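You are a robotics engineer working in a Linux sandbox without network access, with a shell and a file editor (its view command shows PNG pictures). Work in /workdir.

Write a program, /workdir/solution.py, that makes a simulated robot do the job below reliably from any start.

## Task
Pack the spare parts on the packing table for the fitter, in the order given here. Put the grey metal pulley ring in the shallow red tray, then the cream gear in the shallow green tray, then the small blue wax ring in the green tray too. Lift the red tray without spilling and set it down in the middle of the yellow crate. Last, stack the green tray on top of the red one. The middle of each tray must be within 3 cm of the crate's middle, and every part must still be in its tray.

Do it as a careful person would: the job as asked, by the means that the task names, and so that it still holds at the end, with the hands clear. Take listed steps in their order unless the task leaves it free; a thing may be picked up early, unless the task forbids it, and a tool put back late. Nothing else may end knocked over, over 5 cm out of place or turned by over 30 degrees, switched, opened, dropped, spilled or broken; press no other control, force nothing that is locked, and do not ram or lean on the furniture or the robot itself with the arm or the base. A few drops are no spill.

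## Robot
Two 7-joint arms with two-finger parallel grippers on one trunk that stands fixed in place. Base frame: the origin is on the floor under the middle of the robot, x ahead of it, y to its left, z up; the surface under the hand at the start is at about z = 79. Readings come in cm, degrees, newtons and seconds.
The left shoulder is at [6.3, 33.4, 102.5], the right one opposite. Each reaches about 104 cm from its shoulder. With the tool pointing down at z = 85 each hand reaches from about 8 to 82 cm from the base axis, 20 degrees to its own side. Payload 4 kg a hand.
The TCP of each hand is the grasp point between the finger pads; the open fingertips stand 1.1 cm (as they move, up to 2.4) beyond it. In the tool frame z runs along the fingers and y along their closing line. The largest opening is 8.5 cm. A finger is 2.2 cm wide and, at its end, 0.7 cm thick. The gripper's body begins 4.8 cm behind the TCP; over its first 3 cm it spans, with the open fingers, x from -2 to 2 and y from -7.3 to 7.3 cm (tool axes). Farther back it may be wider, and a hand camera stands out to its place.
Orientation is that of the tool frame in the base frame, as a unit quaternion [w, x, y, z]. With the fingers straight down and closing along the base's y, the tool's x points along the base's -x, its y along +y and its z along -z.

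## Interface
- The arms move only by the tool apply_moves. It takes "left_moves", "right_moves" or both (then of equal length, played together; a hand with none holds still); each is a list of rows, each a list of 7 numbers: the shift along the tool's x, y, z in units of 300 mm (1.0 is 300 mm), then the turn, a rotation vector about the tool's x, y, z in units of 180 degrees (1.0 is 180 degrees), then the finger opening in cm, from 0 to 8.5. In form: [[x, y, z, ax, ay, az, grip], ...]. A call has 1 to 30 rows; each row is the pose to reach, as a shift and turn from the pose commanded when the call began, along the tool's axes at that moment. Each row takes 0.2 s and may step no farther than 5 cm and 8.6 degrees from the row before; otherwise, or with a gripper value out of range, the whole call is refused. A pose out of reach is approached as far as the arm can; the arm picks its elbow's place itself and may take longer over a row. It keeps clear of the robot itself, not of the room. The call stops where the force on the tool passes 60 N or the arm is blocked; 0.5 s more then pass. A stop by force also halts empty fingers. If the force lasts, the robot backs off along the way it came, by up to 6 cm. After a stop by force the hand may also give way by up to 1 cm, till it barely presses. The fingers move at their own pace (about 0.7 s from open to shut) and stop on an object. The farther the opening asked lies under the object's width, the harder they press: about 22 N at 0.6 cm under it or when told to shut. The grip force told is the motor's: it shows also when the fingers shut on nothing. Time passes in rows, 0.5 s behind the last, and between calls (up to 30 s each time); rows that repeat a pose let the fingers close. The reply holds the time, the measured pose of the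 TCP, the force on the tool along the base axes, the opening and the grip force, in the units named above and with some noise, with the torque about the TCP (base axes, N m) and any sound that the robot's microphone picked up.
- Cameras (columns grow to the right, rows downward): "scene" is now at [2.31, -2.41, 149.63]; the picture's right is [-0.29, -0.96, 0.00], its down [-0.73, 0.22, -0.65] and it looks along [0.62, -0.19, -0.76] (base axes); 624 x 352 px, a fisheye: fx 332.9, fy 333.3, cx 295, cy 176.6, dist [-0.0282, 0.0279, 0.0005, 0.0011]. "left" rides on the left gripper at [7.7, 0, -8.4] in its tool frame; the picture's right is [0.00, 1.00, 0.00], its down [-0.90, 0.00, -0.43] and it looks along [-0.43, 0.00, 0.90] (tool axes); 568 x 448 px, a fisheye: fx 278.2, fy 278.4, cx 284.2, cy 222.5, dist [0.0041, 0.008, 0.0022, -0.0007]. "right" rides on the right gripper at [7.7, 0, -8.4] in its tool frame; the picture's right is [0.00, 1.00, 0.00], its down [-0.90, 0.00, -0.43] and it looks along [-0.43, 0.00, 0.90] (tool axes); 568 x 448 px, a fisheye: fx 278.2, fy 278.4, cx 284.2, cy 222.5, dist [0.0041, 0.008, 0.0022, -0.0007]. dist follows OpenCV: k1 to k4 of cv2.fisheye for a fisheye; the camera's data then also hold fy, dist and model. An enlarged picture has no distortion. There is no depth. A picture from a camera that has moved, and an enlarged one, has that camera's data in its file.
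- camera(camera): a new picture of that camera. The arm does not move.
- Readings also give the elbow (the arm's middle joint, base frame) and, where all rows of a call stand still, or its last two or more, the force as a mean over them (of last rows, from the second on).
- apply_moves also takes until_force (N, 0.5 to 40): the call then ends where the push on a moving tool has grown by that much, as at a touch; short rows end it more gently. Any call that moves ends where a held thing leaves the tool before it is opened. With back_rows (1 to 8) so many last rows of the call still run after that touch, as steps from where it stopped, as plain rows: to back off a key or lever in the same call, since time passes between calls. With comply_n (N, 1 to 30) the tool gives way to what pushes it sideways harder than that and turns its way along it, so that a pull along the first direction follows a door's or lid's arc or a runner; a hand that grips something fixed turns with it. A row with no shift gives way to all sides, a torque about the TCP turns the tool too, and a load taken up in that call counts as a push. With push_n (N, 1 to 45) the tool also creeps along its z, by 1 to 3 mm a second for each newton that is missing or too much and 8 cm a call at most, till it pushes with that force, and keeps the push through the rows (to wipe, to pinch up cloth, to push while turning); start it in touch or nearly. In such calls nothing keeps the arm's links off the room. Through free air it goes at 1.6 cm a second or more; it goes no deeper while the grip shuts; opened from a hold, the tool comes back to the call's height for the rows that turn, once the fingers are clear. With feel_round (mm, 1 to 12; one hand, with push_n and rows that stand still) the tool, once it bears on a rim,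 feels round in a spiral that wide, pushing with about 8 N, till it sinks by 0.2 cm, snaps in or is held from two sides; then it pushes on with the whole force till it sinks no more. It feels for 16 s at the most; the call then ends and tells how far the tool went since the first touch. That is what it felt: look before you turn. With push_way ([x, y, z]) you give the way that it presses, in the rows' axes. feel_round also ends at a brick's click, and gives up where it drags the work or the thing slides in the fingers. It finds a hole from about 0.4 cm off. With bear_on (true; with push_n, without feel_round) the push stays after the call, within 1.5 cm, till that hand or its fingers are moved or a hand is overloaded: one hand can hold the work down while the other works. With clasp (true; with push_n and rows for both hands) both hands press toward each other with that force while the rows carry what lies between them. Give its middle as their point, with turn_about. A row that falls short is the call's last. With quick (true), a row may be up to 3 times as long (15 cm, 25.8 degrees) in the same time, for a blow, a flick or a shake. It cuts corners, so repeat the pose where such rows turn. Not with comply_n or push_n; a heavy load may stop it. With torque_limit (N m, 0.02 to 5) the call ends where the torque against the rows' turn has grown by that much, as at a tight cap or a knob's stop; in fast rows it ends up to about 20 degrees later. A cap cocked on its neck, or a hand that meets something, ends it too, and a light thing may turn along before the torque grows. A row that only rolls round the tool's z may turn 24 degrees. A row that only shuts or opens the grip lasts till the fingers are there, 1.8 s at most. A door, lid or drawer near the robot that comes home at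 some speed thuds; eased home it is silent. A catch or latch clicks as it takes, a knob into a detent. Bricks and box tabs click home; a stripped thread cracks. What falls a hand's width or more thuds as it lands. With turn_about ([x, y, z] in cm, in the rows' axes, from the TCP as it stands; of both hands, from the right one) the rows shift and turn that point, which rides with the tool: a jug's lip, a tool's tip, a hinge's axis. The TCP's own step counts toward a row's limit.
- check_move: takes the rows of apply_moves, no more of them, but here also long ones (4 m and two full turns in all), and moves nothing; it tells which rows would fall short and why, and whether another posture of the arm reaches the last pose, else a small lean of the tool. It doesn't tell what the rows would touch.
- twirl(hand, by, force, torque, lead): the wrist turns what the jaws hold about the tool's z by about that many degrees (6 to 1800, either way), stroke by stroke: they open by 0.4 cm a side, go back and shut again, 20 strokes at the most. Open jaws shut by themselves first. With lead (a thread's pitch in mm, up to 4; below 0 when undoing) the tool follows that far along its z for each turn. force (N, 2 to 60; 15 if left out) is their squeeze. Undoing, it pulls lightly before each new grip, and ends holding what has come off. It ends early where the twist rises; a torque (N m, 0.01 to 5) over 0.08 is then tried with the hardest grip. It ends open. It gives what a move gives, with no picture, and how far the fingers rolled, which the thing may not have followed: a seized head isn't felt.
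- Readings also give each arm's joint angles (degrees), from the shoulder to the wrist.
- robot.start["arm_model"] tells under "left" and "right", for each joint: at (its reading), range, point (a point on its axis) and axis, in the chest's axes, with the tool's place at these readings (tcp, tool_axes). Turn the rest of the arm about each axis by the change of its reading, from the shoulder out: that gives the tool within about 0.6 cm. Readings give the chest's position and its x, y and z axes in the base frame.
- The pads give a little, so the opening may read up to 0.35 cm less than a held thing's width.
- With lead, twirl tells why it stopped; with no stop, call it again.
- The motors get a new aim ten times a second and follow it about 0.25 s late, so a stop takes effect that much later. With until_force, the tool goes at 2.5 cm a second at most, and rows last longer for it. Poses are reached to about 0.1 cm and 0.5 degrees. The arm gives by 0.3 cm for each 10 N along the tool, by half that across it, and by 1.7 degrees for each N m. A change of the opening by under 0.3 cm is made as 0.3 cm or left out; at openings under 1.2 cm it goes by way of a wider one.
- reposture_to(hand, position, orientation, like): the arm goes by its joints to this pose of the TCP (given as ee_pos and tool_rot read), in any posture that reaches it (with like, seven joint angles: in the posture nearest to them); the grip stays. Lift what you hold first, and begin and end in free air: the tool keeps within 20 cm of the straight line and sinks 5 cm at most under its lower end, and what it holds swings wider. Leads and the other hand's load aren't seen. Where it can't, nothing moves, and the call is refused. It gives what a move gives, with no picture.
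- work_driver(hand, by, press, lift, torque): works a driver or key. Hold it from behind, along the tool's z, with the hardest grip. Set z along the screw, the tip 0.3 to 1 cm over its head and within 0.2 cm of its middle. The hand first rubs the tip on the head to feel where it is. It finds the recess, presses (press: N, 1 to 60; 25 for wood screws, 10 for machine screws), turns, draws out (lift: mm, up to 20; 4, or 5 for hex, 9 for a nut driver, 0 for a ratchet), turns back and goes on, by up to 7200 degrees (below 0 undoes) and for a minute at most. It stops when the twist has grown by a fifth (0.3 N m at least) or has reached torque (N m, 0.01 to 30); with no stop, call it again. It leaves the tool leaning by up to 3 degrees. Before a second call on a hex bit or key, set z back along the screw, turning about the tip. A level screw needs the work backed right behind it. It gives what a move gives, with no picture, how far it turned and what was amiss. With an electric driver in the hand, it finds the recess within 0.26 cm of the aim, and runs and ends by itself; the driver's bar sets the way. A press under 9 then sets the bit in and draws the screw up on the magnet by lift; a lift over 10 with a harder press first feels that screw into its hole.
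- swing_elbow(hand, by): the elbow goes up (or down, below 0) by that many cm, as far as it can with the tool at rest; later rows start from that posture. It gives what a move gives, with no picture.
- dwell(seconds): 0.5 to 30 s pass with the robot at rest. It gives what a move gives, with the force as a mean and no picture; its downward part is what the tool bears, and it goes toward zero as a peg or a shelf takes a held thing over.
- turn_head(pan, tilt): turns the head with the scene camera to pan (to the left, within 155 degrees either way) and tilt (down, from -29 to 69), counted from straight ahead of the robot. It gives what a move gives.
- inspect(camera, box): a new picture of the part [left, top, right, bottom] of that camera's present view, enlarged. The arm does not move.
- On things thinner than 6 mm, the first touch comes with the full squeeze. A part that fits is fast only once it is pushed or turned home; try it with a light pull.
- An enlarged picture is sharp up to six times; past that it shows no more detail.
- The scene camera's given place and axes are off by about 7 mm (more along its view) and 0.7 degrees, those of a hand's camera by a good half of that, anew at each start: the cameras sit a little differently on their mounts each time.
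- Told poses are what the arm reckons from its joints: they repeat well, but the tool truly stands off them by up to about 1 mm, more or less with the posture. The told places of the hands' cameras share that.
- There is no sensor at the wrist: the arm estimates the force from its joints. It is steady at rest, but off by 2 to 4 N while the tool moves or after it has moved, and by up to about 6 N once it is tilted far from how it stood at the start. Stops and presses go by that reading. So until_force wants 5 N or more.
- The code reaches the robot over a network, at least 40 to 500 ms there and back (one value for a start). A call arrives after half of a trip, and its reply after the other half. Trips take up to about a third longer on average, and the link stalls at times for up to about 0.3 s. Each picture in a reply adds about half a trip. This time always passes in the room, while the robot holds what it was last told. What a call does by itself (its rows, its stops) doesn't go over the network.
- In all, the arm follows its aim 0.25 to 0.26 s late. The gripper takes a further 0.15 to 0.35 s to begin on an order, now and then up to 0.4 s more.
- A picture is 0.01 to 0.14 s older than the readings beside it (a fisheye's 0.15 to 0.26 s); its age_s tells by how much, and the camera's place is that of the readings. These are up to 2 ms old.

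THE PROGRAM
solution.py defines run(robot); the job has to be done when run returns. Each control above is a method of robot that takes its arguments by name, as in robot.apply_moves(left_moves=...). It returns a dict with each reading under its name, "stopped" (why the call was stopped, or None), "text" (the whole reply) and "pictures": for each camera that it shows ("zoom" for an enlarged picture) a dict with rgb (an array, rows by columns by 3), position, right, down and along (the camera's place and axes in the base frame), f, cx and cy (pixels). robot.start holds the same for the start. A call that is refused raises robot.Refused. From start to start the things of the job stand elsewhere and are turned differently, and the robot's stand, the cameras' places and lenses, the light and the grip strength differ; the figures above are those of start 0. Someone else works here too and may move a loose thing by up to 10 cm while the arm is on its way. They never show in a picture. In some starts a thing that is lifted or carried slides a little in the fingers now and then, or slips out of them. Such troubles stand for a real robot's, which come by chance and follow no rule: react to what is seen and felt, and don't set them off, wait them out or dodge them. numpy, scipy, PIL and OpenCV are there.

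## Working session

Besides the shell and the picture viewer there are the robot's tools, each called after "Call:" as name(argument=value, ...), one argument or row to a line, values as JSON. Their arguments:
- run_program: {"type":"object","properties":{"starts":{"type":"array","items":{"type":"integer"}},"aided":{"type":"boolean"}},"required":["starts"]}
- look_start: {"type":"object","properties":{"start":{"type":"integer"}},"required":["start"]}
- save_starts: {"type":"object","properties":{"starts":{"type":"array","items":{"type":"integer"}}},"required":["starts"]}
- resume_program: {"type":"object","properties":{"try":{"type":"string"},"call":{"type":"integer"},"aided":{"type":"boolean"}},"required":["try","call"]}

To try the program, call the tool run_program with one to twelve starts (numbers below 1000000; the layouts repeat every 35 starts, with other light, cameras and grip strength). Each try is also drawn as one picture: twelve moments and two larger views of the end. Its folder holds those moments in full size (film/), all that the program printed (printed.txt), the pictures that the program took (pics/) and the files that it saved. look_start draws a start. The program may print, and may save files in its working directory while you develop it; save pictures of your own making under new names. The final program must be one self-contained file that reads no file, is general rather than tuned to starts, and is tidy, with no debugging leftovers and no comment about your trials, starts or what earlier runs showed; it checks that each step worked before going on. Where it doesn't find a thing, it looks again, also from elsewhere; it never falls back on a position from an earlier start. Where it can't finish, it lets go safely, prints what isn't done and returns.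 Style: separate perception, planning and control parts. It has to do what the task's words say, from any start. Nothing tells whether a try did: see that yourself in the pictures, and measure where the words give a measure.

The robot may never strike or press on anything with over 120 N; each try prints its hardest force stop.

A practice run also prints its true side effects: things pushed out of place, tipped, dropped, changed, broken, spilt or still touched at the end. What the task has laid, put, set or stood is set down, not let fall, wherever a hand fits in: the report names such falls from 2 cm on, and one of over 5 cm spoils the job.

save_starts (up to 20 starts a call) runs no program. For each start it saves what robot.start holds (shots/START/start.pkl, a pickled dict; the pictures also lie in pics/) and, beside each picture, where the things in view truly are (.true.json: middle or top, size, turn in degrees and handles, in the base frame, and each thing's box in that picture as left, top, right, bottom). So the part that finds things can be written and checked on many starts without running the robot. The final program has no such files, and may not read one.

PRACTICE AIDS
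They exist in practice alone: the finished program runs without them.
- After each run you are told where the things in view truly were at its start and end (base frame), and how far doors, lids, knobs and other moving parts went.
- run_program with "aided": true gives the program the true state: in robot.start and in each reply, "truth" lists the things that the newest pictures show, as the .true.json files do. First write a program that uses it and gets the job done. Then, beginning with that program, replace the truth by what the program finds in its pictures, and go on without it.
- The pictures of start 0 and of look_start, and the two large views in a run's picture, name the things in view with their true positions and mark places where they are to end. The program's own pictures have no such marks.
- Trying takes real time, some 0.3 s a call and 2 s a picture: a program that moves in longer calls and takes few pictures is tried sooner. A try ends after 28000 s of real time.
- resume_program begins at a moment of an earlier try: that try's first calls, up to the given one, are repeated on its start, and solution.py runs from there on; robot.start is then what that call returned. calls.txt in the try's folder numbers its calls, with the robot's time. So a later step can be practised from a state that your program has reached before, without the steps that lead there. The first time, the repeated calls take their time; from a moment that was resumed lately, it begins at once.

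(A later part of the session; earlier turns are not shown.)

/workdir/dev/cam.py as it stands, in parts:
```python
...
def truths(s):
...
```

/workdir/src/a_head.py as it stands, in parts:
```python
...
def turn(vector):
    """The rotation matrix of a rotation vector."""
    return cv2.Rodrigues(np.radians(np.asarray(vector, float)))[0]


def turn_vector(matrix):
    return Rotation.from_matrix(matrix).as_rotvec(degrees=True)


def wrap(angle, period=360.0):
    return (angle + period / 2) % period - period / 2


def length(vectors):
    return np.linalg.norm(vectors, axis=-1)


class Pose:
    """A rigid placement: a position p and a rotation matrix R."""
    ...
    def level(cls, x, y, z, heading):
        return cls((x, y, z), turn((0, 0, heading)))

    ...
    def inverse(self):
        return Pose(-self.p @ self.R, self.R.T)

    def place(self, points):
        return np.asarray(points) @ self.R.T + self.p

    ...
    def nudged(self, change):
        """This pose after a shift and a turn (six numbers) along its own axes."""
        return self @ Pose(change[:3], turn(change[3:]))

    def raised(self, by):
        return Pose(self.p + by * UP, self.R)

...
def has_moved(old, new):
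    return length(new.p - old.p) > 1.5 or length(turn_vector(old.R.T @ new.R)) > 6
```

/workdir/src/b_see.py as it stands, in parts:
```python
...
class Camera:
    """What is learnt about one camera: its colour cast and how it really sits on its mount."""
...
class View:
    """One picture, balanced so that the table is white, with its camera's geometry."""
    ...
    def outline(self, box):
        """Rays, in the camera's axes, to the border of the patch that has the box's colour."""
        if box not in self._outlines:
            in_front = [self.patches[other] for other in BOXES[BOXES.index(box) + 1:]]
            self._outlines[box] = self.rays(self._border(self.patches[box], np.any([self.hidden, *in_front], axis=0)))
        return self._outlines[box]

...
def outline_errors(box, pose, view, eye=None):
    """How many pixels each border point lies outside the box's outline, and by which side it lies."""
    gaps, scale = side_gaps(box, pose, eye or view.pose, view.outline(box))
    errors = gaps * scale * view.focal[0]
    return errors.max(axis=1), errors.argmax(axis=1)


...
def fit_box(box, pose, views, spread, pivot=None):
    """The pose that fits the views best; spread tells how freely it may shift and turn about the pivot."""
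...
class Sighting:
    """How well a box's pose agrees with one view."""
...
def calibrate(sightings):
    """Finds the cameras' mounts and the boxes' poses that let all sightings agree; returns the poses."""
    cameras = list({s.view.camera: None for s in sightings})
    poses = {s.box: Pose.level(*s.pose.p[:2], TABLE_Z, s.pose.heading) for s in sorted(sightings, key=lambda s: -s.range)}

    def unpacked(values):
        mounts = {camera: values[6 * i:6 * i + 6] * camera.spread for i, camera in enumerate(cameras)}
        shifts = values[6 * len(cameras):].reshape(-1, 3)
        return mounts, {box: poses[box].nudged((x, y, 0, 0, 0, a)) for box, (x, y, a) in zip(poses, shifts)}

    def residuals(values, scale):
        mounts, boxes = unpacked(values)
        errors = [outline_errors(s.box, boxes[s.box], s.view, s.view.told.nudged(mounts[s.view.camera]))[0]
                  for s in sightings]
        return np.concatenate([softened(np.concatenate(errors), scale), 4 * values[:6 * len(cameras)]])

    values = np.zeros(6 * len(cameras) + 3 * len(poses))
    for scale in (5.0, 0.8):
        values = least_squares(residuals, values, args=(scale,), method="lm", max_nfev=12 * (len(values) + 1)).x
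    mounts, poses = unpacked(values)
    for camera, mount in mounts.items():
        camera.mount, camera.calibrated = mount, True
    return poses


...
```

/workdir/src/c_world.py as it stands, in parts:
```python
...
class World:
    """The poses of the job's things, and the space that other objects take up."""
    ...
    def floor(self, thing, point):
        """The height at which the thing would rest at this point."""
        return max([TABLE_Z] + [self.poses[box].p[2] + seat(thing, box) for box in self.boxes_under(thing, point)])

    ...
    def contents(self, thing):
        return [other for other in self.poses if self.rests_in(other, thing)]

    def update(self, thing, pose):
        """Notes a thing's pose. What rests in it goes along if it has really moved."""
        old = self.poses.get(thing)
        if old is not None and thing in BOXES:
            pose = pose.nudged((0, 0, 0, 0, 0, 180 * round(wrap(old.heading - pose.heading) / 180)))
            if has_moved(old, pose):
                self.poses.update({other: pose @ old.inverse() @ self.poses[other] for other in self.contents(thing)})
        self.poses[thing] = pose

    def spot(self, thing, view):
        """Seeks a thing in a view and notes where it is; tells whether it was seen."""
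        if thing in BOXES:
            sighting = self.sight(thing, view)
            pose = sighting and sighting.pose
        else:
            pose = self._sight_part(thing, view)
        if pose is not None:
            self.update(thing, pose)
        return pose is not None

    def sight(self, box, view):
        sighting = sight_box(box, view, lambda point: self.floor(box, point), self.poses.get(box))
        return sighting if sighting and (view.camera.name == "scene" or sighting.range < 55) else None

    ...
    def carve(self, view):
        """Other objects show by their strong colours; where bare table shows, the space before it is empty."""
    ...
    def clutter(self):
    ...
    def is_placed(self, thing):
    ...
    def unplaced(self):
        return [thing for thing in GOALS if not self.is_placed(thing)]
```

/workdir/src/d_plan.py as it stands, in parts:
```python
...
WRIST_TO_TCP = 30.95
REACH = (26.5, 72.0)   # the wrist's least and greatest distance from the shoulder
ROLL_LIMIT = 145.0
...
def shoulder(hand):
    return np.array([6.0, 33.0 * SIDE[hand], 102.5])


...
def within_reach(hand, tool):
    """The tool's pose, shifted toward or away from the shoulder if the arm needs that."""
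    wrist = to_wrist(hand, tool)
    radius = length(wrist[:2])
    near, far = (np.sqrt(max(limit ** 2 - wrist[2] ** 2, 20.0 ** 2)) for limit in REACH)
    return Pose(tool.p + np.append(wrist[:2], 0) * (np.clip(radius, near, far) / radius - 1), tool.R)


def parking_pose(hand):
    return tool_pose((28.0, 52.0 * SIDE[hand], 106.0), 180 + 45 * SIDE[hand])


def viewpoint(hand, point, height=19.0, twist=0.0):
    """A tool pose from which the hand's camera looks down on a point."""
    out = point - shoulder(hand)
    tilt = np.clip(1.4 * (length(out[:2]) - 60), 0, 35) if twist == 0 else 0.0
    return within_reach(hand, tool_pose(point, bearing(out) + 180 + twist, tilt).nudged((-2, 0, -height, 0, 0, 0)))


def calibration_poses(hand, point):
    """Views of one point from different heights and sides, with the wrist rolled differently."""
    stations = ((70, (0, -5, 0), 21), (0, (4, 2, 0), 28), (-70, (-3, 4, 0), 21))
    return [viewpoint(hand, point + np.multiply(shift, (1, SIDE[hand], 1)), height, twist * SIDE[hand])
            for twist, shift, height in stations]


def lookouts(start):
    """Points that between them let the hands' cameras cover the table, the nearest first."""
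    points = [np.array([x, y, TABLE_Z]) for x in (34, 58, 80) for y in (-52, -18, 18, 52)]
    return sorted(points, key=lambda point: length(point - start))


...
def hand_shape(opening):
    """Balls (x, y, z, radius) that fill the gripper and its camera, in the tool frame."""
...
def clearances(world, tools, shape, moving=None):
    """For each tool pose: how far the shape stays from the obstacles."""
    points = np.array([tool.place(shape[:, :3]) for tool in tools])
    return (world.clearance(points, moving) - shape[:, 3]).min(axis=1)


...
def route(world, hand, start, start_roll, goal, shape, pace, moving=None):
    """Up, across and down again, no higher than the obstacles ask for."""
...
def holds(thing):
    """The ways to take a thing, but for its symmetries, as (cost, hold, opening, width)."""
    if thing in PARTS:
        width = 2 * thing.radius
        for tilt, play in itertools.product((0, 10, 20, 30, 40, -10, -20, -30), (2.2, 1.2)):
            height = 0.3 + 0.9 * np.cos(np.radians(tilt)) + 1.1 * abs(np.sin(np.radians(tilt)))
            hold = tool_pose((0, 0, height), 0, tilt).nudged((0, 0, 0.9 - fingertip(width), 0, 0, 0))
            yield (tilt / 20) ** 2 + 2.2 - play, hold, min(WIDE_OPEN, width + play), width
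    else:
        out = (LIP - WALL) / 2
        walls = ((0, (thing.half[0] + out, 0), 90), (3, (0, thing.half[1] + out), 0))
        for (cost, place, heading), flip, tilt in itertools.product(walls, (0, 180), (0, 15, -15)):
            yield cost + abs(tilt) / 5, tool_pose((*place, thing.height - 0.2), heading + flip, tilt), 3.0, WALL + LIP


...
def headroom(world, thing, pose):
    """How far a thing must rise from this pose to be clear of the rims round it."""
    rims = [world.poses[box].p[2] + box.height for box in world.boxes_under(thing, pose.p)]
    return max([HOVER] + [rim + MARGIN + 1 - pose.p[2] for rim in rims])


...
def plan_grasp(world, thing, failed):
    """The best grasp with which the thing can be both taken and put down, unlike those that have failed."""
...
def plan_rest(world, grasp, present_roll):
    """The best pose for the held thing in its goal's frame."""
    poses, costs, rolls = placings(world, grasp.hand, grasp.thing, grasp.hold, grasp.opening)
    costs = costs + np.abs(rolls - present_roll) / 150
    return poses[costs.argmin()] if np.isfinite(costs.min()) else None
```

```bash
cd /workdir && python3 - <<'EOF'
s=open('/workdir/src/c_world.py').read()
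a=s.index("    def update(self"); b=s.index("    def spot(self")
s=s[:a]+'''    def update(self, thing, pose):
        """Notes a thing's pose. What rests in it goes along if it has really moved."""
        old, moved = self.poses.get(thing), {}
        if old is not None and thing in BOXES:
            pose = pose.nudged((0, 0, 0, 0, 0, 180 * round(wrap(old.heading - pose.heading) / 180)))
            if has_moved(old, pose):
                moved = {other: pose @ old.inverse() @ self.poses[other] for other in self.contents(thing)}
        for other, new in {thing: pose, **moved}.items():
            self.poses[other] = new if other in BOXES else Pose(new.p)

'''+s[b:]
open('/workdir/src/c_world.py','w').write(s)
EOF
cat > src/e_control.py <<'EOF'


# ======================================================================================
# Control
# ======================================================================================

TOUCH_FORCE = 7.0
HEAD_POSE = {"pan": 0.0, "tilt": 54.0}


class Setback(Exception):
    """A step has gone wrong in a way that another try may mend."""


class Body:
    """The robot's arms, fingers and cameras."""

    def __init__(self, robot):
        self.robot = robot
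        self.readings = robot.start
        self.openings = dict.fromkeys(HANDS, WIDE_OPEN)
        self.cameras = {name: Camera(name) for name in ("scene", *HANDS)}

    def tool(self, hand):
        w, *axis = self.readings[hand + "_tool_rot"]
        return Pose(self.readings[hand + "_ee_pos"], Rotation.from_quat([*axis, w]).as_matrix())

    def roll(self, hand):
        return -SIDE[hand] * self.readings[hand + "_joint angles"][6]

    def width(self, hand):
        return self.readings[hand + "_grip_width"]

    def face_table(self):
        self.readings = self.robot.turn_head(**HEAD_POSE)

    def view(self, camera, extra_balls=()):
        """A new picture, in which the arms and any extra balls count as hiding what is behind them."""
        self.readings = self.robot.camera(camera=camera)
        balls = list(extra_balls)
        for hand in HANDS:
            joints = [shoulder(hand) - 14 * UP, shoulder(hand), np.array(self.readings[hand + "_elbow"])]
            if hand != camera:
                joints += list(self.tool(hand).place([(0, 0, -WRIST_TO_TCP), (0, 0, -6)]))
            balls += [(*point, 6.5) for a, b in zip(joints, joints[1:]) for point in np.linspace(a, b, 12)]
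        return View(self.cameras[camera], self.readings["pictures"][camera], np.array(balls))

    def set_fingers(self, hand, opening):
        self.openings[hand] = opening
        self._play(hand, [self.tool(hand)])

    def move(self, hand, path):
        """Follows a path through free air to its end."""
        if not self._play(hand, path + path[-1:]):
            raise Setback(self.readings["stopped"])
        miss = path[-1].inverse() @ self.tool(hand)
        if length(miss.p) > 2 or length(turn_vector(miss.R)) > 5:
            raise Setback(f"the {hand} arm fell short of a pose")

    def move_straight(self, hand, goal, pace):
        self.move(hand, leg(hand, self.tool(hand), goal, pace))

    def feel_down(self, hand, goal):
        """Creeps to the goal or till it touches something; returns how far above the goal it ended."""
        self._play(hand, leg(hand, self.tool(hand), goal, CREEP), until_force=TOUCH_FORCE)
        return self.tool(hand).p[2] - goal.p[2]

    def _play(self, hand, path, **options):
        """Sends a path as rows, in as few calls as may be; tells whether it ran to its end."""
        origin = self.tool(hand)
        while path:
            steps = [origin.inverse() @ pose for pose in path[:30]]
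            steps = list(itertools.takewhile(lambda step: length(turn_vector(step.R)) < 170, steps))
            rows = [np.r_[step.p / 30, turn_vector(step.R) / 180, self.openings[hand]].tolist() for step in steps]
            try:
                self.readings = self.robot.apply_moves(**{hand + "_moves": rows}, **options)
            except self.robot.Refused as refusal:
                raise Setback(f"a move was refused: {refusal}") from refusal
            if self.readings["stopped"]:
                return False
            origin, path = path[len(rows) - 1], path[len(rows):]
        return True
EOF
cat > src/f_job.py <<'EOF'


# ======================================================================================
# The job
# ======================================================================================

MAX_TRIES = 7
PEEK = 4.5   # a held tray is kept this far aside while the camera looks past it
SLIDE = (2.0, 0.15, 1.5, 3.0, 10.0, 1.5)   # how freely a tray may shift and turn in the fingers, in tool axes


class Impasse(Exception):
    """The job cannot be finished."""


class Job:
    def __init__(self, robot):
        self.body = Body(robot)
        self.world = World()
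        self.held = None   # the grasp on the thing in the fingers
        self.done = set()

    # ---- getting about ----

    def travel(self, hand, goal):
        self.park(HANDS[1 - HANDS.index(hand)])
        self._go(hand, goal)

    def park(self, hand):
        if has_moved(self.body.tool(hand), parking_pose(hand)):
            self._go(hand, parking_pose(hand))

    def _go(self, hand, goal):
        grasp = self.held
        if grasp and grasp.hand == hand:
            load = grasp.shape, grasp.pace, grasp.thing
        else:
            load = hand_shape(self.body.openings[hand]), BRISK
        self.body.move(hand, route(self.world, hand, self.body.tool(hand), self.body.roll(hand), goal, *load))

    # ---- looking ----

    def look(self, camera):
        grasp = self.held
        held_part = [(*self.body.tool(grasp.hand).place((0, 0, 1)), grasp.thing.radius)] if grasp and grasp.thing in PARTS else []
        view = self.body.view(camera, held_part)
        if not grasp:
            self.world.carve(view)
        return view

    def overview(self, things):
        view = self.look("scene")
        for thing in things:
            self.world.spot(thing, view)
        return view

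    def places_to_look(self, thing):
        """Where the thing was last seen, where the head's camera shows it, and then all over the table."""
        world, start = self.world, np.array([50.0, 0.0, TABLE_Z])
        if thing in world.poses:
            start = world.poses[thing].p
            yield start
            del world.poses[thing]
        for hand in HANDS:
            self.park(hand)
        self.overview([thing])
        if thing in world.poses:
            yield world.poses[thing].p
            del world.poses[thing]
        yield from lookouts(start)

    def find(self, thing, hand=None):
        """Seeks a thing till a hand's camera shows it; returns that view."""
        for point in self.places_to_look(thing):
            hand = hand or ("left" if point[1] > 0 else "right")
            self.body.openings[hand] = max(self.body.openings[hand], 3.0)
            self.travel(hand, viewpoint(hand, point + thing.height * UP, 24 if thing is CRATE else 17))
            view = self.look(hand)
            if self.world.spot(thing, view):
                return view
            hand = None
        raise Impasse(f"the {thing.name} is nowhere to be seen")

    def sightings(self, view):
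        found = [sighting for sighting in (self.world.sight(box, view) for box in BOXES) if sighting]
        for sighting in found:
            self.world.update(sighting.box, sighting.pose)
        return found

    def survey(self):
        """Finds the boxes, and by them how each camera really sits on its mount."""
        self.body.face_table()
        self.overview(BOXES)
        for _ in range(3):
            for box in BOXES:
                if box not in self.world.poses:
                    self.find(box)
            sightings = []
            for hand, tray in zip(("right", "left"), sorted((RED, GREEN), key=lambda tray: self.world.poses[tray].p[1])):
                if hand == "left":
                    self.park("right")
                    scene = self.look("scene")
                    sightings += self.sightings(scene)
                for pose in calibration_poses(hand, self.world.poses[tray].p):
                    self.travel(hand, pose)
                    sightings += self.sightings(self.look(hand))
            poses = calibrate(sightings)
            if poses:
                self.world.poses.update(poses)
                for part in PARTS:
                    self.world.spot(part, scene)
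                return
            print("the views of the boxes disagree; looking again")
        raise Impasse("the cameras could not be calibrated")

    # ---- handling ----

    def pick(self, grasp):
        hand, thing, world = grasp.hand, grasp.thing, self.world
        planned = world.poses[thing]
        self.body.openings[hand] = grasp.opening
        self.travel(hand, (planned @ grasp.hold).raised(HOVER))
        if not world.spot(thing, self.look(hand)) or has_moved(planned, world.poses[thing]):
            raise Setback("it is no longer where it was")
        tool = world.poses[thing] @ grasp.hold
        self.body.move_straight(hand, tool.raised(thing.height + 1 if thing in PARTS else 3.5), STEADY)
        if self.body.feel_down(hand, tool) > 0.5:
            raise Snag("the fingers met something on the way down", tool)
        self.held = grasp
        self.body.set_fingers(hand, 0.0)
        if abs(self.body.width(hand) - grasp.width) > 0.6:
            self.release()
            raise Snag("the fingers did not close on it as they should", tool)

    def check_from_above(self, grasp):
        """Looks how a held tray sits in the fingers, and where the held thing's goal is now."""
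        world, goal = self.world, GOALS[grasp.thing]
        views = [self.look(grasp.hand)]
        if grasp.thing in BOXES:
            views.append(self.look("scene"))
            tool = self.body.tool(grasp.hand)
            grasp.hold = fit_box(grasp.thing, tool @ grasp.hold.inverse(), views, SLIDE, tool).inverse() @ tool
            if goal is not CRATE:
                any(world.spot(CRATE, view) for view in views[::-1])
        if not any(world.spot(goal, view) for view in views) and not world.spot(goal, self.look("scene")):
            raise Setback(f"the {goal.name} is not to be seen")
        if goal is RED and grasp.thing is GREEN and not world.is_placed(RED):
            raise Setback("the red tray is no longer in the middle of the crate")

    def put(self, grasp):
        hand, thing, world = grasp.hand, grasp.thing, self.world
        for _ in range(3):
            rest, planned = plan_rest(world, grasp, self.body.roll(hand)), world.poses[GOALS[thing]]
            if rest is None:
                raise Setback("it cannot be put in its place as it is held")
            lift = headroom(world, thing, planned @ rest)
            aside = (-PEEK, PEEK * np.sign(grasp.hold.inverse().p[1]), 0) if thing in BOXES else (0, 0, 0)
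            self.travel(hand, within_reach(hand, (planned @ rest @ grasp.hold @ Pose(aside)).raised(lift)))
            self.check_from_above(grasp)
            if not has_moved(planned, world.poses[GOALS[thing]]) and self.set_down(world.poses[GOALS[thing]] @ rest, lift):
                return
        raise Setback("it would not go into its place")

    def set_down(self, pose, lift):
        """Lowers the held thing to a pose and lets go, unless it touches too early; tells which it was."""
        grasp, body = self.held, self.body
        tool = pose @ grasp.hold
        if length((body.tool(grasp.hand).p - tool.p)[:2]) > 1:
            body.move_straight(grasp.hand, tool.raised(lift), grasp.pace)
        body.move_straight(grasp.hand, tool.raised(3.0), grasp.pace)
        if body.feel_down(grasp.hand, tool.raised(-1.0)) > 2.8:
            return False
        if body.width(grasp.hand) < 0.3:
            raise Setback("it slipped out of the fingers")
        self.release()
        return True

    def release(self):
        """Opens the fingers and notes the thing as standing under them."""
        grasp, self.held = self.held, None
        pose = self.body.tool(grasp.hand) @ grasp.hold.inverse()
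        self.world.update(grasp.thing, Pose.level(*pose.p[:2], self.world.floor(grasp.thing, pose.p), pose.heading))
        self.body.set_fingers(grasp.hand, grasp.opening)

    def let_go(self):
        """Puts back what is still held where it was taken from."""
        grasp = self.held
        if grasp and self.body.width(grasp.hand) > 0.3:
            origin = self.world.poses[grasp.thing]
            self.travel(grasp.hand, (origin @ grasp.hold).raised(HOVER))
            self.body.feel_down(grasp.hand, (origin @ grasp.hold).raised(-1.0))
        if grasp:
            self.release()

    # ---- the steps ----

    def complete(self, thing):
        """Brings a thing to its goal. Each try begins with a look, and only a look ends the step."""
        world, hand, failed = self.world, None, []
        self.done.discard(thing)
        for _ in range(MAX_TRIES):
            try:
                self.let_go()
                view = self.find(thing, hand)
                earlier = list(GOALS)[:list(GOALS).index(thing)]
                undone = [other for other in earlier
                          if GOALS[other] is thing and not world.spot(other, view) or not world.is_placed(other)]
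                if undone:
                    self.complete(undone[0])
                    continue
                if world.is_placed(thing):
                    self.done.add(thing)
                    return
                if GOALS[thing] not in world.poses:
                    self.find(GOALS[thing])
                grasp = plan_grasp(world, thing, failed)
                if grasp is None:
                    raise Setback("there is no room to take it")
                hand = grasp.hand
                self.pick(grasp)
                self.put(grasp)
            except Setback as setback:
                print(f"{thing.name}: {setback}")
                if isinstance(setback, Snag):
                    failed.append(setback.tool)
        raise Impasse(f"the {thing.name} could not be put in its place")

    def withdraw(self):
        for _ in range(3):
            try:
                self.let_go()
                for hand in HANDS:
                    self.park(hand)
                return
            except Setback as setback:
                print(f"while withdrawing: {setback}")


def run(robot):
    job = Job(robot)
    try:
        job.survey()
        for thing in GOALS:
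            job.complete(thing)
    except (Impasse, Setback) as trouble:
        print(f"Stopping: {trouble}")
    job.withdraw()
    for thing, goal in GOALS.items():
        if thing not in job.done:
            print(f"Not done: the {thing.name} is not in its place at the {goal.name}")
EOF
python3 - <<'EOF'
s=open('/workdir/src/f_job.py').read()
s=s.replace('''class Job:
''','''class Snag(Setback):
    """A grasp has failed at this tool pose, so the next one had better differ."""

    def __init__(self, message, tool):
        super().__init__(message)
        self.tool = tool


class Job:
''')
open('/workdir/src/f_job.py','w').write(s)
s=open('/workdir/src/b_see.py').read()
s=s.replace('''    """Finds the cameras' mounts and the boxes' poses that let all sightings agree; returns the poses."""''','''    """Finds the cameras' mounts by which all sightings agree; returns the boxes' poses, or None if none do."""''')
s=s.replace('''    for camera, mount in mounts.items():
        camera.mount, camera.calibrated = mount, True
    return poses
''','''    agree = all(np.median(np.abs(outline_errors(s.box, poses[s.box], s.view, s.view.told.nudged(mounts[s.view.camera]))[0])) < 1.0
                for s in sightings)
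    tray_views = Counter(s.view.camera.name for s in sightings if s.box is not CRATE)
    if not agree or min(tray_views[hand] for hand in HANDS) < 3:
        return None
    for camera, mount in mounts.items():
        camera.mount, camera.calibrated = mount, True
    return poses
''')
open('/workdir/src/b_see.py','w').write(s)
EOF
cat > dev/log.py <<'EOF'


# ======================= development logging =======================
import time as _time, pickle as _pickle
np.set_printoptions(precision=2, suppress=True, linewidth=200)
_NAMES = {PULLEY: 'bare pulley', GEAR: 'nylon change gear', WAX: 'wax ring', RED: 'failed sample tray', GREEN: 'passed sample tray', CRATE: 'steamed yarn crate'}
_TRUE = {}
_STATE = {'n': 0, 't': 0}


class _Spy:
    def __init__(self, robot):
        self._r, self.start, self.Refused = robot, robot.start, robot.Refused
        self._note(robot.start)

    def _note(self, rep):
        t = rep.get('truth') or []
        if isinstance(t, dict): t = t['things']
        _STATE['t'] = rep.get('time')
        for x in t:
            if 'centre' in x: _TRUE[x['name']] = x

    def __getattr__(self, name):
        def call(**kw):
            _STATE['n'] += 1
            rep = getattr(self._r, name)(**kw)
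            self._note(rep)
            if name == 'apply_moves':
                h = 'left' if 'left_moves' in kw else 'right'
                w, *a = rep[h + '_tool_rot']; P = Pose(rep[h + '_ee_pos'], Rotation.from_quat([*a, w]).as_matrix())
                extra = [l for l in rep['text'].split('\n') if not l.startswith(('left_', 'right_', 'chest', 'head', 'time', 'left joints allow', 'right joints allow', 'truth')) and 'as much as was asked' not in l]
                print('#%d t%.1f %s rows %d%s -> %s h%.0f tilt%.0f roll %.0f (model %.0f) w %.2f gf %.0f F %s %s %s' % (_STATE['n'], rep['time'], h[0].upper(), len(kw[h + '_moves']), ' G' if 'until_force' in kw else '', P.p, P.heading, P.tilt,
                      -SIDE[h] * rep[h + '_joint angles'][6], roll(h, P), rep[h + '_grip_width'], rep[h + '_grip_force'], rep[h + '_force'], 'STOP' if rep['stopped'] else '', [e[:300] for e in extra] or ''))
            else:
                print('#%d t%.1f %s %s' % (_STATE['n'], rep['time'], name, kw))
            return rep
        return call


def _err(thing, pose):
    t = _TRUE.get(_NAMES[thing])
    if not t: return ''
    c = pose.place((0, 0, thing.height / 2))
    return 'ERR %s%s truetilt %s' % (c - t['centre'], ' yaw %.1f' % wrap(pose.heading - t['yaw'], 180) if thing in BOXES else '', t.get('tilt'))


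def _patch():
    global calibrate, sight_box, best_match, fit_box, plan_grasp, run
    spot, cal, sb, bm, fb, pg, run0 = World.spot, calibrate, sight_box, best_match, fit_box, plan_grasp, run
    scores = []

    def bm2(*a):
        r = bm(*a); scores.append(round(r[1], 2)); return r

    def spot2(self, thing, view):
        scores.clear(); t = _time.process_time()
        ok = spot(self, thing, view)
        p = self.poses.get(thing)
        print('     spot %s by %s: %s %s cpu %.1f' % (thing.name, view.camera.name, '%s h%.1f tilt%.1f %s' % (p.p, p.heading, p.tilt, _err(thing, p)) if ok else 'NOT SEEN', scores or '', _time.process_time() - t))
        return ok

    def sb2(box, view, *a):
        s = sb(box, view, *a)
        if s: print('       sight %s by %s score %.2f seen %s range %.0f %s' % (box.name, view.camera.name, s.score, s.seen, s.range, _err(box, s.pose)))
        return s

    def cal2(ss):
        t = _time.process_time(); r = cal(ss)
        print('     calibrate', 'OK' if r else 'FAILED', 'cpu %.1f' % (_time.process_time() - t))
        for c in {s.view.camera for s in ss}: print('       mount', c.name, c.mount)
        if r:
            for b, p in r.items(): print('       ', b.name, p.p, _err(b, p))
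            print('       medians', [(s.view.camera.name[0], s.box.name[0], round(float(np.median(np.abs(outline_errors(s.box, r[s.box], s.view)[0]))), 2)) for s in ss])
        return r

    def fb2(box, pose, views, spread, pivot=None):
        r = fb(box, pose, views, spread, pivot)
        if pivot is not None:
            d = pivot.inverse() @ r @ pose.inverse() @ pivot
            print('     in hand %s: shift %s turn %s tilt %.1f %s scores %s' % (box.name, d.p, turn_vector(d.R), r.tilt, _err(box, r), [(round(Sighting(box, r, v).score, 2), Sighting(box, r, v).seen.tolist()) for v in views if len(v.outline(box))]))
        return r

    def pg2(world, thing, failed):
        t = _time.process_time(); g = pg(world, thing, failed)
        if g:
            T = world.poses[thing] @ g.hold
            print('     plan %s: %s at %s h%.0f tilt%.0f open %.1f room %.1f clutter %d cpu %.1f' % (thing.name, g.hand, T.p, T.heading, T.tilt, g.opening, clearances(world, [T], hand_shape(g.opening), thing)[0], world.clutter.n, _time.process_time() - t))
        _pickle.dump(world.clutter.data, open('clutter.pkl', 'wb'))
        return g

    def run2(robot):
        run0(_Spy(robot))
        for n, t in _TRUE.items(): print('END', n, t['centre'], t.get('yaw'), t.get('tilt'))
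    World.spot, calibrate, sight_box, best_match, fit_box, plan_grasp, run = spot2, cal2, sb2, bm2, fb2, pg2, run2


_patch()
EOF
cat > dev/build.sh <<'EOF'
#!/bin/bash
cd /workdir
cat src/*.py > dev/clean.py
if [ "$1" = clean ]; then cp dev/clean.py solution.py; else cat dev/clean.py dev/log.py > solution.py; fi
python3 -c "import ast;ast.parse(open('solution.py').read())" && wc -l solution.py
EOF
chmod +x dev/build.sh && dev/build.sh
cat > dev/tplan.py <<'EOF'
import sys,time; sys.path.insert(0,'dev')
from cam import start,truths
exec(open('dev/clean.py').read())
np.set_printoptions(precision=1,suppress=True,linewidth=200)
KEY={RED:'red',GREEN:'green',CRATE:'crate',PULLEY:'pulley',GEAR:'gear',WAX:'wax'}
def world_of(s):
    T=truths(s); w=World()
    for t,k in KEY.items(): w.update(t,Pose.level(*T[k][0],79,T[k][1]))
    return w
if __name__=='__main__':
  for s in range(35):
    w=world_of(s); line='%2d'%s; t0=time.time()
    for t in GOALS:
        g=plan_grasp(w,t,[])
        if g is None: line+=' | NONE '+t.name; continue
        T=w.poses[t]@g.hold; rest=plan_rest(w,g,roll(g.hand,T)); P=w.poses[GOALS[t]]@rest@g.hold
        room=clearances(w,[T,P],hand_shape(g.opening),t)
        tl=np.degrees(np.arcsin(-(turn((0,0,-T.heading))@T.R)[0,2]))
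        path=route(w,g.hand,T,roll(g.hand,T),P.raised(headroom(w,t,w.poses[GOALS[t]]@rest)),g.shape,g.pace,t)
        line+=' | %s t%3.0f r%4.0f>%4.0f c%.1f/%.1f z%.0f n%d%s'%(g.hand[0],tl,roll(g.hand,T),roll(g.hand,P),*np.minimum(room,9),max(p.p[2] for p in path),len(path),'L' if t in BOXES and abs(g.hold.p[1])>1 else ' ')
        w.update(t,w.poses[GOALS[t]]@rest)
    print(line,'%.1fs'%(time.time()-t0),w.unplaced())
EOF
python3 dev/tplan.py
```

```text
1315 solution.py
 0 | l t -0 r  -5>   0 c9.0/3.6 z88 n15  | r t 10 r   8>   6 c9.0/2.1 z88 n21  | r t-10 r -12> -13 c3.6/2.0 z89 n16  | l t -0 r -33> -10 c9.0/2.7 z96 n33  | r t -0 r  43> -55 c9.0/1.4 z96 n35  0.3s []
 1 | l t -0 r -10>  -9 c6.5/3.2 z88 n14  | r t -0 r   5>  -1 c4.6/2.4 z88 n15  | r t -0 r -25> -37 c5.6/2.1 z89 n12  | l t -0 r -27> -79 c9.0/2.7 z96 n32  | r t -0 r  32>  60 c9.0/1.4 z96 n29  0.3s []
 2 | l t -0 r  -1>  -7 c4.9/3.2 z88 n14  | r t -0 r  -2> -13 c4.3/2.4 z88 n12  | r t -0 r -36> -49 c9.0/2.1 z89 n15  | l t -0 r -46>  11 c9.0/2.7 z96 n38  | r t -0 r  20> -32 c9.0/1.4 z96 n31  0.3s []
 3 | l t -0 r -16> -29 c9.0/3.2 z88 n25  | r t -0 r -28> -36 c9.0/2.4 z88 n18  | r t -0 r  44>  72 c3.5/2.1 z89 n11  | l t -0 r -70> -66 c9.0/2.7 z96 n38  | r t -0 r  21>  73 c9.0/1.4 z96 n36  0.4s []
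 4 | l t 30 r  -9> -67 c9.0/3.3 z88 n30  | r t -0 r  17>   3 c3.3/2.4 z88 n12  | r t -0 r -33> -36 c9.0/2.1 z89 n17  | l t -0 r -40> -56 c9.0/2.7 z96 n27  | r t -0 r  30>  68 c9.0/1.4 z96 n38  0.3s []
 5 | l t 20 r -12> -14 c9.0/3.0 z88 n20  | r t 30 r  21>  21 c9.0/1.9 z88 n21  | r t -0 r -31> -31 c4.1/2.1 z89 n11  | l t -0 r -16> -39 c9.0/2.7 z96 n34  | r t -0 r  38>  85 c9.0/1.4 z96 n31  0.3s []
 6 | l t 10 r -12> -11 c9.0/3.4 z88 n15  | r t -0 r  -1>  -6 c7.0/2.4 z88 n13  | r t-20 r  -8> -47 c6.5/2.1 z89 n15  | l t -0 r -14> -62 c9.0/2.7 z96 n29  | r t -0 r  23>  66 c9.0/1.4 z96 n27  0.4s []
 7 | l t 20 r -13> -83 c3.7/3.0 z93 n35  | r t -0 r -19> -21 c7.7/2.4 z88 n17  | r t-10 r -42> -52 c3.2/2.0 z89 n23  | l t -0 r -36> -74 c6.3/2.7 z96 n26  | r t -0 r  11>  62 c9.0/1.4 z96 n33  0.5s []
 8 | l t -0 r   3>   9 c4.4/3.6 z88 n15  | r t -0 r   5>   8 c6.3/2.4 z88 n20  | NONE wax ring | l t -0 r -20>  26 c9.0/2.7 z96 n30  | r t -0 r  45> -19 c9.0/1.4 z96 n34  0.3s [Part(name='wax ring', radius=2.0, height=1.6, circles=(1.95, 0.6), face=(0.9, 1.6), hole=0.45, colour=(0.88, -0.33, 0.02), spot=3.9)]
 9 | l t 10 r -16> -16 c9.0/2.8 z88 n20  | r t -0 r -20> -24 c9.0/2.4 z88 n14  | r t -0 r  83>  85 c3.2/2.1 z89 n10  | l t -0 r -36> -53 c9.0/2.7 z96 n32  | r t -0 r  -1>  60 c9.0/1.4 z96 n30  0.4s []
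10 | l t-10 r -26> -27 c9.0/3.4 z88 n17  | r t -0 r -10> -20 c5.3/2.4 z88 n12  | r t-10 r -44> -53 c4.7/2.0 z89 n12  | l t -0 r -60> -85 c9.0/2.7 z96 n34  | r t -0 r  35>  58 c9.0/1.4 z96 n43  0.4s []
11 | l t 10 r -16> -13 c9.0/3.5 z88 n15  | r t -0 r   3>   7 c9.0/2.4 z88 n17  | r t -0 r  39> -34 c3.4/2.1 z89 n26  | l t -0 r -26>   3 c9.0/2.7 z96 n27  | r t -0 r  60> -14 c9.0/1.4 z96 n36  0.3s []
12 | l t 20 r  -8>  -7 c9.0/3.0 z88 n17  | r t 20 r   1>   9 c9.0/2.3 z88 n19  | r t-10 r -33> -37 c3.1/2.0 z89 n13  | l t -0 r -12> -33 c9.0/2.7 z96 n31  | r t -0 r  25> -81 c8.9/1.4 z96 n28  0.3s []
13 | l t 30 r -15> -69 c5.7/3.3 z88 n28  | r t -0 r -10> -16 c5.4/2.4 z88 n15  | r t -0 r -38> -53 c9.0/2.1 z89 n22  | l t -0 r -46> -98 c9.0/2.7 z96 n29  | r t -0 r  16>  40 c9.0/1.4 z96 n38  0.4s []
14 | l t 20 r -20> -40 c9.0/3.0 z88 n24  | r t 10 r  -1> -27 c9.0/2.1 z88 n18  | r t -0 r -40> -61 c5.5/2.1 z89 n17  | l t -0 r -34> -80 c9.0/2.7 z96 n30  | r t -0 r  31>  52 c9.0/1.4 z96 n37  0.4s []
15 | l t -0 r   6>  13 c7.7/3.4 z88 n13  | r t -0 r  -1>   8 c8.1/2.4 z88 n14  | r t -0 r -13> -17 c6.1/2.1 z89 n16  | l t -0 r  -6> -35 c9.0/2.7 z96 n33  | r t -0 r  47> -71 c9.0/1.4 z96 n30  0.2s []
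16 | l t 20 r -18> -64 c9.0/3.0 z88 n31  | r t -0 r -19> -19 c4.6/2.4 z88 n15  | r t-10 r -32> -52 c4.2/2.0 z89 n12  | l t -0 r -58>  54 c7.1/2.7 z96 n34  | r t -0 r  35>  16 c9.0/1.4 z96 n41  0.5s []
17 | l t -0 r -29> -28 c9.0/3.2 z88 n16  | r t -0 r -29> -37 c5.2/2.4 z88 n12  | r t-10 r -77> -68 c3.1/2.0 z89 n15  | l t -0 r -43>  21 c5.4/2.7 z96 n33  | r t -0 r  17> -36 c9.0/1.4 z96 n28  0.4s []
18 | l t 20 r -10> -11 c9.0/3.0 z88 n19  | r t 20 r   2>  -5 c3.5/2.3 z88 n17  | r t 10 r -72> -72 c2.2/2.1 z95 n29  | l t -0 r -40>  -1 c9.0/2.7 z96 n26  | r t -0 r  35> -17 c9.0/1.4 z96 n34  0.4s []
19 | l t 20 r -20> -23 c9.0/3.0 z88 n18  | r t -0 r -15> -14 c9.0/2.4 z88 n15  | r t-10 r -24> -47 c4.9/2.0 z89 n13  | l t -0 r -23>  77 c9.0/2.7 z96 n31  | r t -0 r  40>  43 c9.0/1.4 z96 n35  0.4s []
20 | l t 10 r -10> -22 c9.0/2.8 z88 n17  | r t -0 r -21> -22 c6.4/2.4 z88 n13  | r t-10 r -52> -55 c6.0/2.0 z89 n13  | l t -0 r -42>  74 c9.0/2.7 z96 n29  | r t -0 r  38>  33 c9.0/1.4 z96 n42  0.6s []
21 | l t 10 r  -9> -14 c9.0/3.5 z88 n19  | r t -0 r  -5>  -4 c3.0/2.4 z88 n12  | r t -0 r  33> -28 c2.9/2.1 z89 n15  | l t -0 r   2> -78 c9.0/2.7 z96 n32  | r t -0 r  33>  57 c9.0/1.4 z96 n27  0.3s []
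22 | l t 20 r -21> -47 c9.0/3.0 z88 n24  | r t -0 r -10> -13 c6.8/2.4 z88 n13  | r t -0 r -41> -51 c4.7/2.1 z89 n12  | l t -0 r -48>  25 c9.0/2.7 z96 n37  | r t -0 r  40> -20 c9.0/1.4 z96 n34  0.3s []
23 | l t 10 r   1>  -3 c9.0/3.4 z88 n13  | r t 20 r   6>   3 c4.6/2.3 z88 n13  | r t -0 r -43> -46 c9.0/2.1 z89 n16  | l t -0 r -32> -18 c9.0/2.7 z96 n29  | r t -0 r  41> -38 c9.0/1.4 z96 n35  0.3s []
24 | l t 20 r -11> -18 c9.0/3.0 z88 n20  | r t -0 r  -9>  -7 c4.0/2.4 z88 n12  | r t -0 r -18> -31 c6.5/2.1 z89 n25  | l t -0 r -44> -73 c9.0/2.7 z96 n35  | r t -0 r  49>  72 c9.0/1.4 z96 n42  0.4s []
25 | l t 30 r -11> 135 c9.0/2.3 z88 n32  | r t 20 r  -3>  -2 c9.0/2.3 z88 n16  | r t-10 r -58> -60 c2.7/2.1 z89 n17  | l t -0 r -63>  10 c9.0/2.7 z96 n31  | r t -0 r  38> -21 c9.0/1.4 z96 n35  0.4s []
26 | l t -0 r   1>   4 c4.8/3.2 z88 n12  | r t -0 r  -6>  -3 c3.5/2.4 z88 n13  | r t -0 r -26> -27 c6.0/2.1 z89 n14  | l t -0 r -38>  26 c9.0/2.7 z96 n38  | r t -0 r  35> -28 c5.2/1.4 z96 n31  0.2s []
27 | l t 30 r  -8> -43 c9.0/3.3 z88 n22  | r t 20 r   1>   3 c9.0/2.3 z88 n16  | r t -0 r -33> -47 c9.0/2.1 z89 n15  | l t -0 r -45> -73 c9.0/2.7 z96 n37  | r t -0 r  41>  69 c9.0/1.4 z96 n39  0.3s []
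28 | l t 10 r  -9> -18 c9.0/2.8 z88 n24  | r t 10 r   2> -12 c9.0/2.1 z88 n15  | r t -0 r -41> -46 c9.0/2.1 z89 n14  | l t -0 r -34> -74 c9.0/2.7 z96 n33  | r t -0 r  42>  61 c9.0/1.4 z96 n32  0.3s []
29 | l t -0 r  -7>  -8 c9.0/3.6 z88 n18  | r t 10 r   9>  14 c9.0/2.1 z88 n23  | r t -0 r -21> -24 c3.2/2.1 z89 n13  | l t -0 r  -4> -33 c9.0/2.7 z96 n30  | r t -0 r  41>  96 c9.0/1.4 z96 n32  0.3s []
30 | l t -0 r -28> -35 c9.0/3.2 z93 n31  | r t -0 r -14> -20 c9.0/2.4 z88 n18  | r t-10 r   0> -52 c3.5/2.0 z89 n15  | l t -0 r -73> -34 c9.0/2.7 z96 n29  | r t -0 r  35> -61 c9.0/1.4 z96 n41  0.4s []
31 | l t-30 r 127> -27 c9.0/2.6 z94 n34  | r t -0 r   4> -22 c2.7/2.4 z88 n11  | r t-10 r   1> -54 c6.1/2.0 z89 n15  | l t -0 r -47> -54 c9.0/2.7 z96 n35  | r t -0 r   7>  87 c7.3/1.4 z96 n32  0.5s []
32 | l t -0 r   3>  -2 c9.0/3.4 z88 n14  | r t 20 r  14>   8 c9.0/2.3 z88 n14  | r t -0 r -32> -43 c7.7/2.1 z89 n13  | l t -0 r  14> -49 c9.0/2.7 z96 n28  | r t -0 r  46>  91 c9.0/1.4 z96 n29  0.2s []
33 | l t -0 r -26> -26 c4.7/3.2 z88 n17  | r t -0 r -31> -28 c3.4/2.4 z88 n15  | r t-10 r   2> -61 c4.3/2.0 z89 n19  | l t -0 r -47> -48 c9.0/2.7 z96 n33  | r t -0 r  -4>  72 c9.0/1.4 z96 n32  0.4s []
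34 | l t 10 r -28> -27 c4.7/3.4 z88 n22  | r t 10 r -12> -11 c9.0/2.1 z88 n19  | r t -0 r -61> -48 c3.2/2.1 z89 n14  | l t -0 r -23>  29 c8.0/2.7 z96 n35  | r t -0 r  48>  -9 c9.0/1.4 z96 n35  0.3s []
```

```bash
cd /workdir && cat dev/e1.py; cut -c1-420 runs/003_start0/printed.txt | head -60
```

```text
def run(robot):
    print(robot.start.keys()); print(robot.start['truth'])
    L=Arm(robot,'left'); R=Arm(robot,'right')
    pu=np.array(truth(robot.start,'bare pulley')['centre'])
    rt=np.array(truth(robot.start,'failed sample tray')['centre'])
    ge=np.array(truth(robot.start,'nylon change gear')['centre'])
    wx=np.array(truth(robot.start,'wax ring')['centre'])
    rep=L.go([pu[0],pu[1],100],DOWN)
    print(rep['text'])
    L.go([pu[0]+2,pu[1],86],DOWN)
    robot.camera(camera='left')
    robot.inspect(camera='left',box=[184,100,384,300])
    L.go([rt[0]+7,rt[1],92],DOWN)
    robot.camera(camera='left')
    L.go([rt[0]+16,rt[1],84],DOWN@Ry(0))
    robot.camera(camera='left')
    L.go([rt[0]+16,rt[1],95],DOWN)
    L.go([rt[0]-5,rt[1],88],Ry(-35)@DOWN)
    L.go([rt[0]-7,rt[1],85],Ry(-35)@DOWN)
    robot.camera(camera='left')
    robot.inspect(camera='left',box=[184,100,384,300])
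    R.go([ge[0],ge[1],95],DOWN)
    R.go([ge[0],ge[1],85],DOWN)
    robot.camera(camera='right')
    robot.inspect(camera='right',box=[184,100,384,300])
    R.go([ge[0],ge[1],100],DOWN)
    R.go([wx[0],wx[1],100],DOWN)
    R.go([wx[0],wx[1]-4,86],DOWN)
    robot.camera(camera='right')
    robot.inspect(camera='right',box=[234,100,434,300])
    print(robot.check_move(right_moves=[[0,0,-0.3,0,0,0,8.5],[-2,0,-0.3,0,0,0,8.5]]))
dict_keys(['stopped', 'text', 'time', 'left_ee_pos', 'left_tool_rot', 'left_force', 'left_wrist_torque', 'left_grip_width', 'left_grip_force', 'left_joint angles', 'left_elbow', 'right_ee_pos', 'right_tool_rot', 'right_force', 'right_wrist_torque', 'right_grip_width', 'right_grip_force', 'right_joint angles', 'right_elbow', 'chest position', 'chest axes', 'head pan, tilt', 'truth', 'pictures', 'arm_model'])
[{'name': 'bare pulley', 'centre': [63.2, 38.1, 80.0], 'size': [8.0, 7.6, 2.0], 'yaw': -25.0, 'tilt': 0, 'foot_top_z': [79.0, 81.0]}, {'name': 'failed sample tray', 'top': [37.5, 33.0, 79.4], 'size': [18.4, 12.4], 'yaw': -90.0}, {'name': 'nylon change gear', 'centre': [75.7, -44.0, 80.1], 'size': [5.9, 5.9, 2.2], 'yaw': -37.0, 'tilt': 0, 'foot_top_z': [79.0, 81.2]}, {'name': 'passed sample tray', 'top': [37.9, -60.0,
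go left [ 63.2  38.1 100. ] -> [63.19, 37.99, 100.08] F [-1.7, -0.3, -0.9] T [0.13, -0.27, 0.09] w 8.51 0.0 stop None t 3.7 [] J [-16.2, 40.9, -24.6, 58.6, 15.9, 83.4, 175.3]
time: 3.7
left_ee_pos: [63.19, 37.99, 100.08]
left_tool_rot: [0.0, 0.0, 1.0, 0.0]
left_force: [-1.7, -0.3, -0.9]
left_wrist_torque: [0.13, -0.27, 0.09]
left_grip_width: 8.51
left_grip_force: 0.0
left_joint angles: [-16.2, 40.9, -24.6, 58.6, 15.9, 83.4, 175.3]
left_elbow: [32.09, 41.2, 134.39]
right_ee_pos: [41.88, -46.62, 109.16]
right_tool_rot: [0.0, 0.0, 1.0, 0.0]
right_force: [0.3, -0.4, 0.1]
right_wrist_torque: [0.24, -0.07, 0.13]
right_grip_width: 8.51
right_grip_force: 0.2
right_joint angles: [21.7, 12.6, 54.2, 88.6, -10.2, 84.1, -147.0]
right_elbow: [15.29, -30.19, 143.41]
left joints allow a turn about the tool's z of: [0.0, -360.0]
chest position: [0.01, -0.0, 102.48]
chest axes: [[1.0, 0.0, 0.0], [0.0, 1.0, 0.0], [0.0, 0.0, 1.0]]
head pan, tilt: [-16.9, 49.6]
go left [65.2 38.1 86. ] -> [65.31, 37.99, 86.13] F [-0.8, 1.7, 0.7] T [-0.18, -0.26, 0.04] w 8.51 0.1 stop None t 5.5 [] J [-17.5, 50.9, -26.7, 67.1, 22.2, 66.8, 170.7]
go left [44.5 33.  92. ] -> [44.61, 32.99, 92.08] F [0.2, -0.4, 0.0] T [0.12, -0.09, 0.14] w 8.51 0.0 stop None t 9.7 [] J [-25.9, 23.0, -34.4, 107.7, 15.8, 54.0, 164.2]
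go left [53.5 33.  84. ] -> [53.54, 33.02, 84.13] F [-0.3, 1.2, 0.2] T [-0.07, -0.11, -0.06] w 8.51 0.0 stop None t 12.9 [] J [-17.8, 39.3, -27.6, 96.7, 22.5, 49.6, 160.7]
go left [53.5 33.  95. ] -> [53.54, 33.01, 94.99] F [0.2, -1.2, -0.2] T [0.12, -0.06, 0.07] w 8.51 0.0 stop None t 15.9 [] J [-20.6, 31.2, -32.2, 88.0, 17.6, 65.8, 164.9]
go left [32.5 33.  88. ] -> [37.89, 33.07, 89.76] F [1.6, 2.0, 1.1] T [-0.28, 0.14, -0.03] w 8.51 0.0 stop None t 18.1 [] J [-45.0, 5.9, -46.8, 145.0, 43.7, 6.6, 136.8]
time: 18.1
left_ee_pos: [37.89, 33.07, 89.76]
left_tool_rot: [0.226, 0.0, 0.974, 0.0]
left_force: [1.6, 2.0, 1.1]
left_wrist_torque: [-0.28, 0.14, -0.03]
left_grip_width: 8.51
left_grip_force: 0.0
left_joint angles: [-45.0, 5.9, -46.8, 145.0, 43.7, 6.6, 136.8]
left_elbow: [8.2, 36.19, 144.41]
left hand out of reach, approached as far as the arm can: row 5 (row 5: joint 4 at its end (1 is at the shoulder); short by 2.0 cm and 3.0 degrees)
right_ee_pos: [41.88, -46.61, 109.16]
right_tool_rot: [0.0, 0.0, 1.0, 0.0]
right_force: [0.1, 0.6, 0.3]
right_wrist_torque: [-0.2, -0.07, 0.25]
right_grip_width: 8.51
right_grip_force: 0.1
right_joint angles: [21.7, 12.6, 54.2, 88.6, -10.2, 84.1, -147.0]
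right_elbow: [15.29, -30.19, 143.41]
left joints allow a turn about the tool's z of: [80.0, -340.0]
chest position: [0.01, -0.0, 102.48]
chest axes: [[1.0, 0.0, 0.0], [0.0, 1.0, 0.0], [0.0, 0.0, 1.0]]
head pan, tilt: [-16.9, 49.6]
go left [30.5 33.  85. ] -> [37.82, 32.97, 89.74] F [1.2, 2.0, 1.6] T [-0.25, 0.14, -0.05] w 8.51 0.0 stop None t 19.4 [] J [-48.9, 6.4, -51.5, 145.0, 49.2, 7.4, 131.1]
time: 19.4
left_ee_pos: [37.82, 32.97, 89.74]
left_tool_rot: [0.226, 0.0, 0.974, 0.0]
left_force: [1.2, 2.0, 1.6]
left_wrist_torque: [-0.25, 0.14, -0.05]
left_grip_width: 8.51
left_grip_force: 0.0
left_joint angles: [-48.9, 6.4, -51.5, 145.0, 49.2, 7.4, 131.1]
```

```bash
cd /workdir && sed -i 's/^REACH = (26.5, 72.0)/REACH = (25.0, 72.0)/' src/d_plan.py && sed -i 's|yield (tilt / 20) \*\* 2 + 2.2 - play|yield (tilt / (20 if tilt > 0 else 14)) ** 2 + 2.2 - play|' src/d_plan.py && dev/build.sh && python3 dev/tplan.py | grep -E "^( 8|31|25|18)|NONE"
```

```text
1315 solution.py
 8 | l t -0 r   3>   9 c4.4/3.6 z88 n15  | r t -0 r   5>   8 c6.3/2.4 z88 n20  | r t 40 r-104> -54 c1.8/1.7 z95 n30  | l t -0 r -20>  26 c9.0/2.7 z96 n30  | r t -0 r  45> -19 c9.0/1.4 z96 n34  0.3s []
18 | l t 20 r -10> -11 c9.0/3.0 z88 n19  | r t 20 r   2>  -5 c3.5/2.3 z88 n17  | r t 10 r -72> -72 c2.2/2.1 z95 n29  | l t -0 r -40>  -1 c9.0/2.7 z96 n26  | r t -0 r  35> -17 c9.0/1.4 z96 n34  0.4s []
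25 | l t 30 r -11> 135 c9.0/2.3 z88 n32  | r t 20 r  -3>  -2 c9.0/2.3 z88 n16  | r t-10 r -58> -60 c2.7/2.1 z89 n17  | l t -0 r -63>  10 c9.0/2.7 z96 n31  | r t -0 r  38> -21 c9.0/1.4 z96 n35  0.5s []
31 | l t 30 r   2> 143 c9.0/2.3 z88 n28  | r t -0 r   4> -22 c2.7/2.4 z88 n11  | r t-10 r   1> -54 c6.1/2.0 z89 n15  | l t -0 r -47> -54 c9.0/2.7 z96 n35  | r t -0 r   7>  87 c7.3/1.4 z96 n32  0.5s []
```

Call:
run_program(
  starts=[0],
  aided=true,
)

```text
start 0: the program crashed; ended at 2 s after 2 calls; force stops 0; side effects: none; picture: runs/007_start0/film.png
truly, at the start (base frame, cm): bare pulley middle [63.2, 38.1, 80.0], turned -25.0 degrees; failed sample tray top [37.5, 33.0, 79.4], turned -90.0 degrees; nylon change gear middle [75.7, -44.0, 80.1], turned -37.0 degrees; passed sample tray top [37.9, -60.0, 79.4], turned -90.0 degrees; wax ring middle [31.0, -38.3, 79.8], turned -72.0 degrees; failed sample tray middle [37.5, 33.0, 80.7], turned -90.0 degrees; steamed yarn crate top [43.5, -9.2, 79.4], turned 57.0 degrees; passed sample tray middle [37.9, -60.0, 80.7], turned -90.0 degrees; steamed yarn crate middle [43.5, -9.2, 84.0], turned 57.0 degrees
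truly, at the end (base frame, cm): bare pulley middle [63.2, 38.1, 80.0], turned -25.0 degrees; failed sample tray top [37.5, 33.0, 79.4], turned -90.0 degrees; nylon change gear middle [75.7, -44.0, 80.1], turned -37.0 degrees; passed sample tray top [37.9, -60.0, 79.4], turned -90.0 degrees; wax ring middle [31.0, -38.3, 79.8], turned -72.0 degrees; failed sample tray middle [37.5, 33.0, 80.7], turned -90.0 degrees; steamed yarn crate top [43.5, -9.2, 79.4], turned 57.0 degrees; passed sample tray middle [37.9, -60.0, 80.7], turned -90.0 degrees; steamed yarn crate middle [43.5, -9.2, 84.0], turned 57.0 degrees
#1 t1.4 turn_head {'pan': 0.0, 'tilt': 54.0}
Traceback (most recent call last):
  File "solution.py", line 1310, in run2
    run0(_Spy(robot))
    ~~~~^^^^^^^^^^^^^
  File "solution.py", line 1210, in run
    job.survey()
    ~~~~~~~~~~^^
  File "solution.py", line 1061, in survey
    self.overview(BOXES)
    ~~~~~~~~~~~~~^^^^^^^
  File "solution.py", line 1020, in overview
    view = self.look("scene")
  File "solution.py", line 1014, in look
    view = self.body.view(camera, held_part)
  File "solution.py", line 917, in view
    self.readings = self.robot.camera(camera=camera)
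                    ~~~~~~~~~~~~~~~~~^^^^^^^^^^^^^^^
  File "solution.py", line 1253, in call
    print('#%d t%.1f %s %s' % (_STATE['n'], rep['time'], name, kw))
                                            ~~~^^^^^^^^
KeyError: 'time'
```

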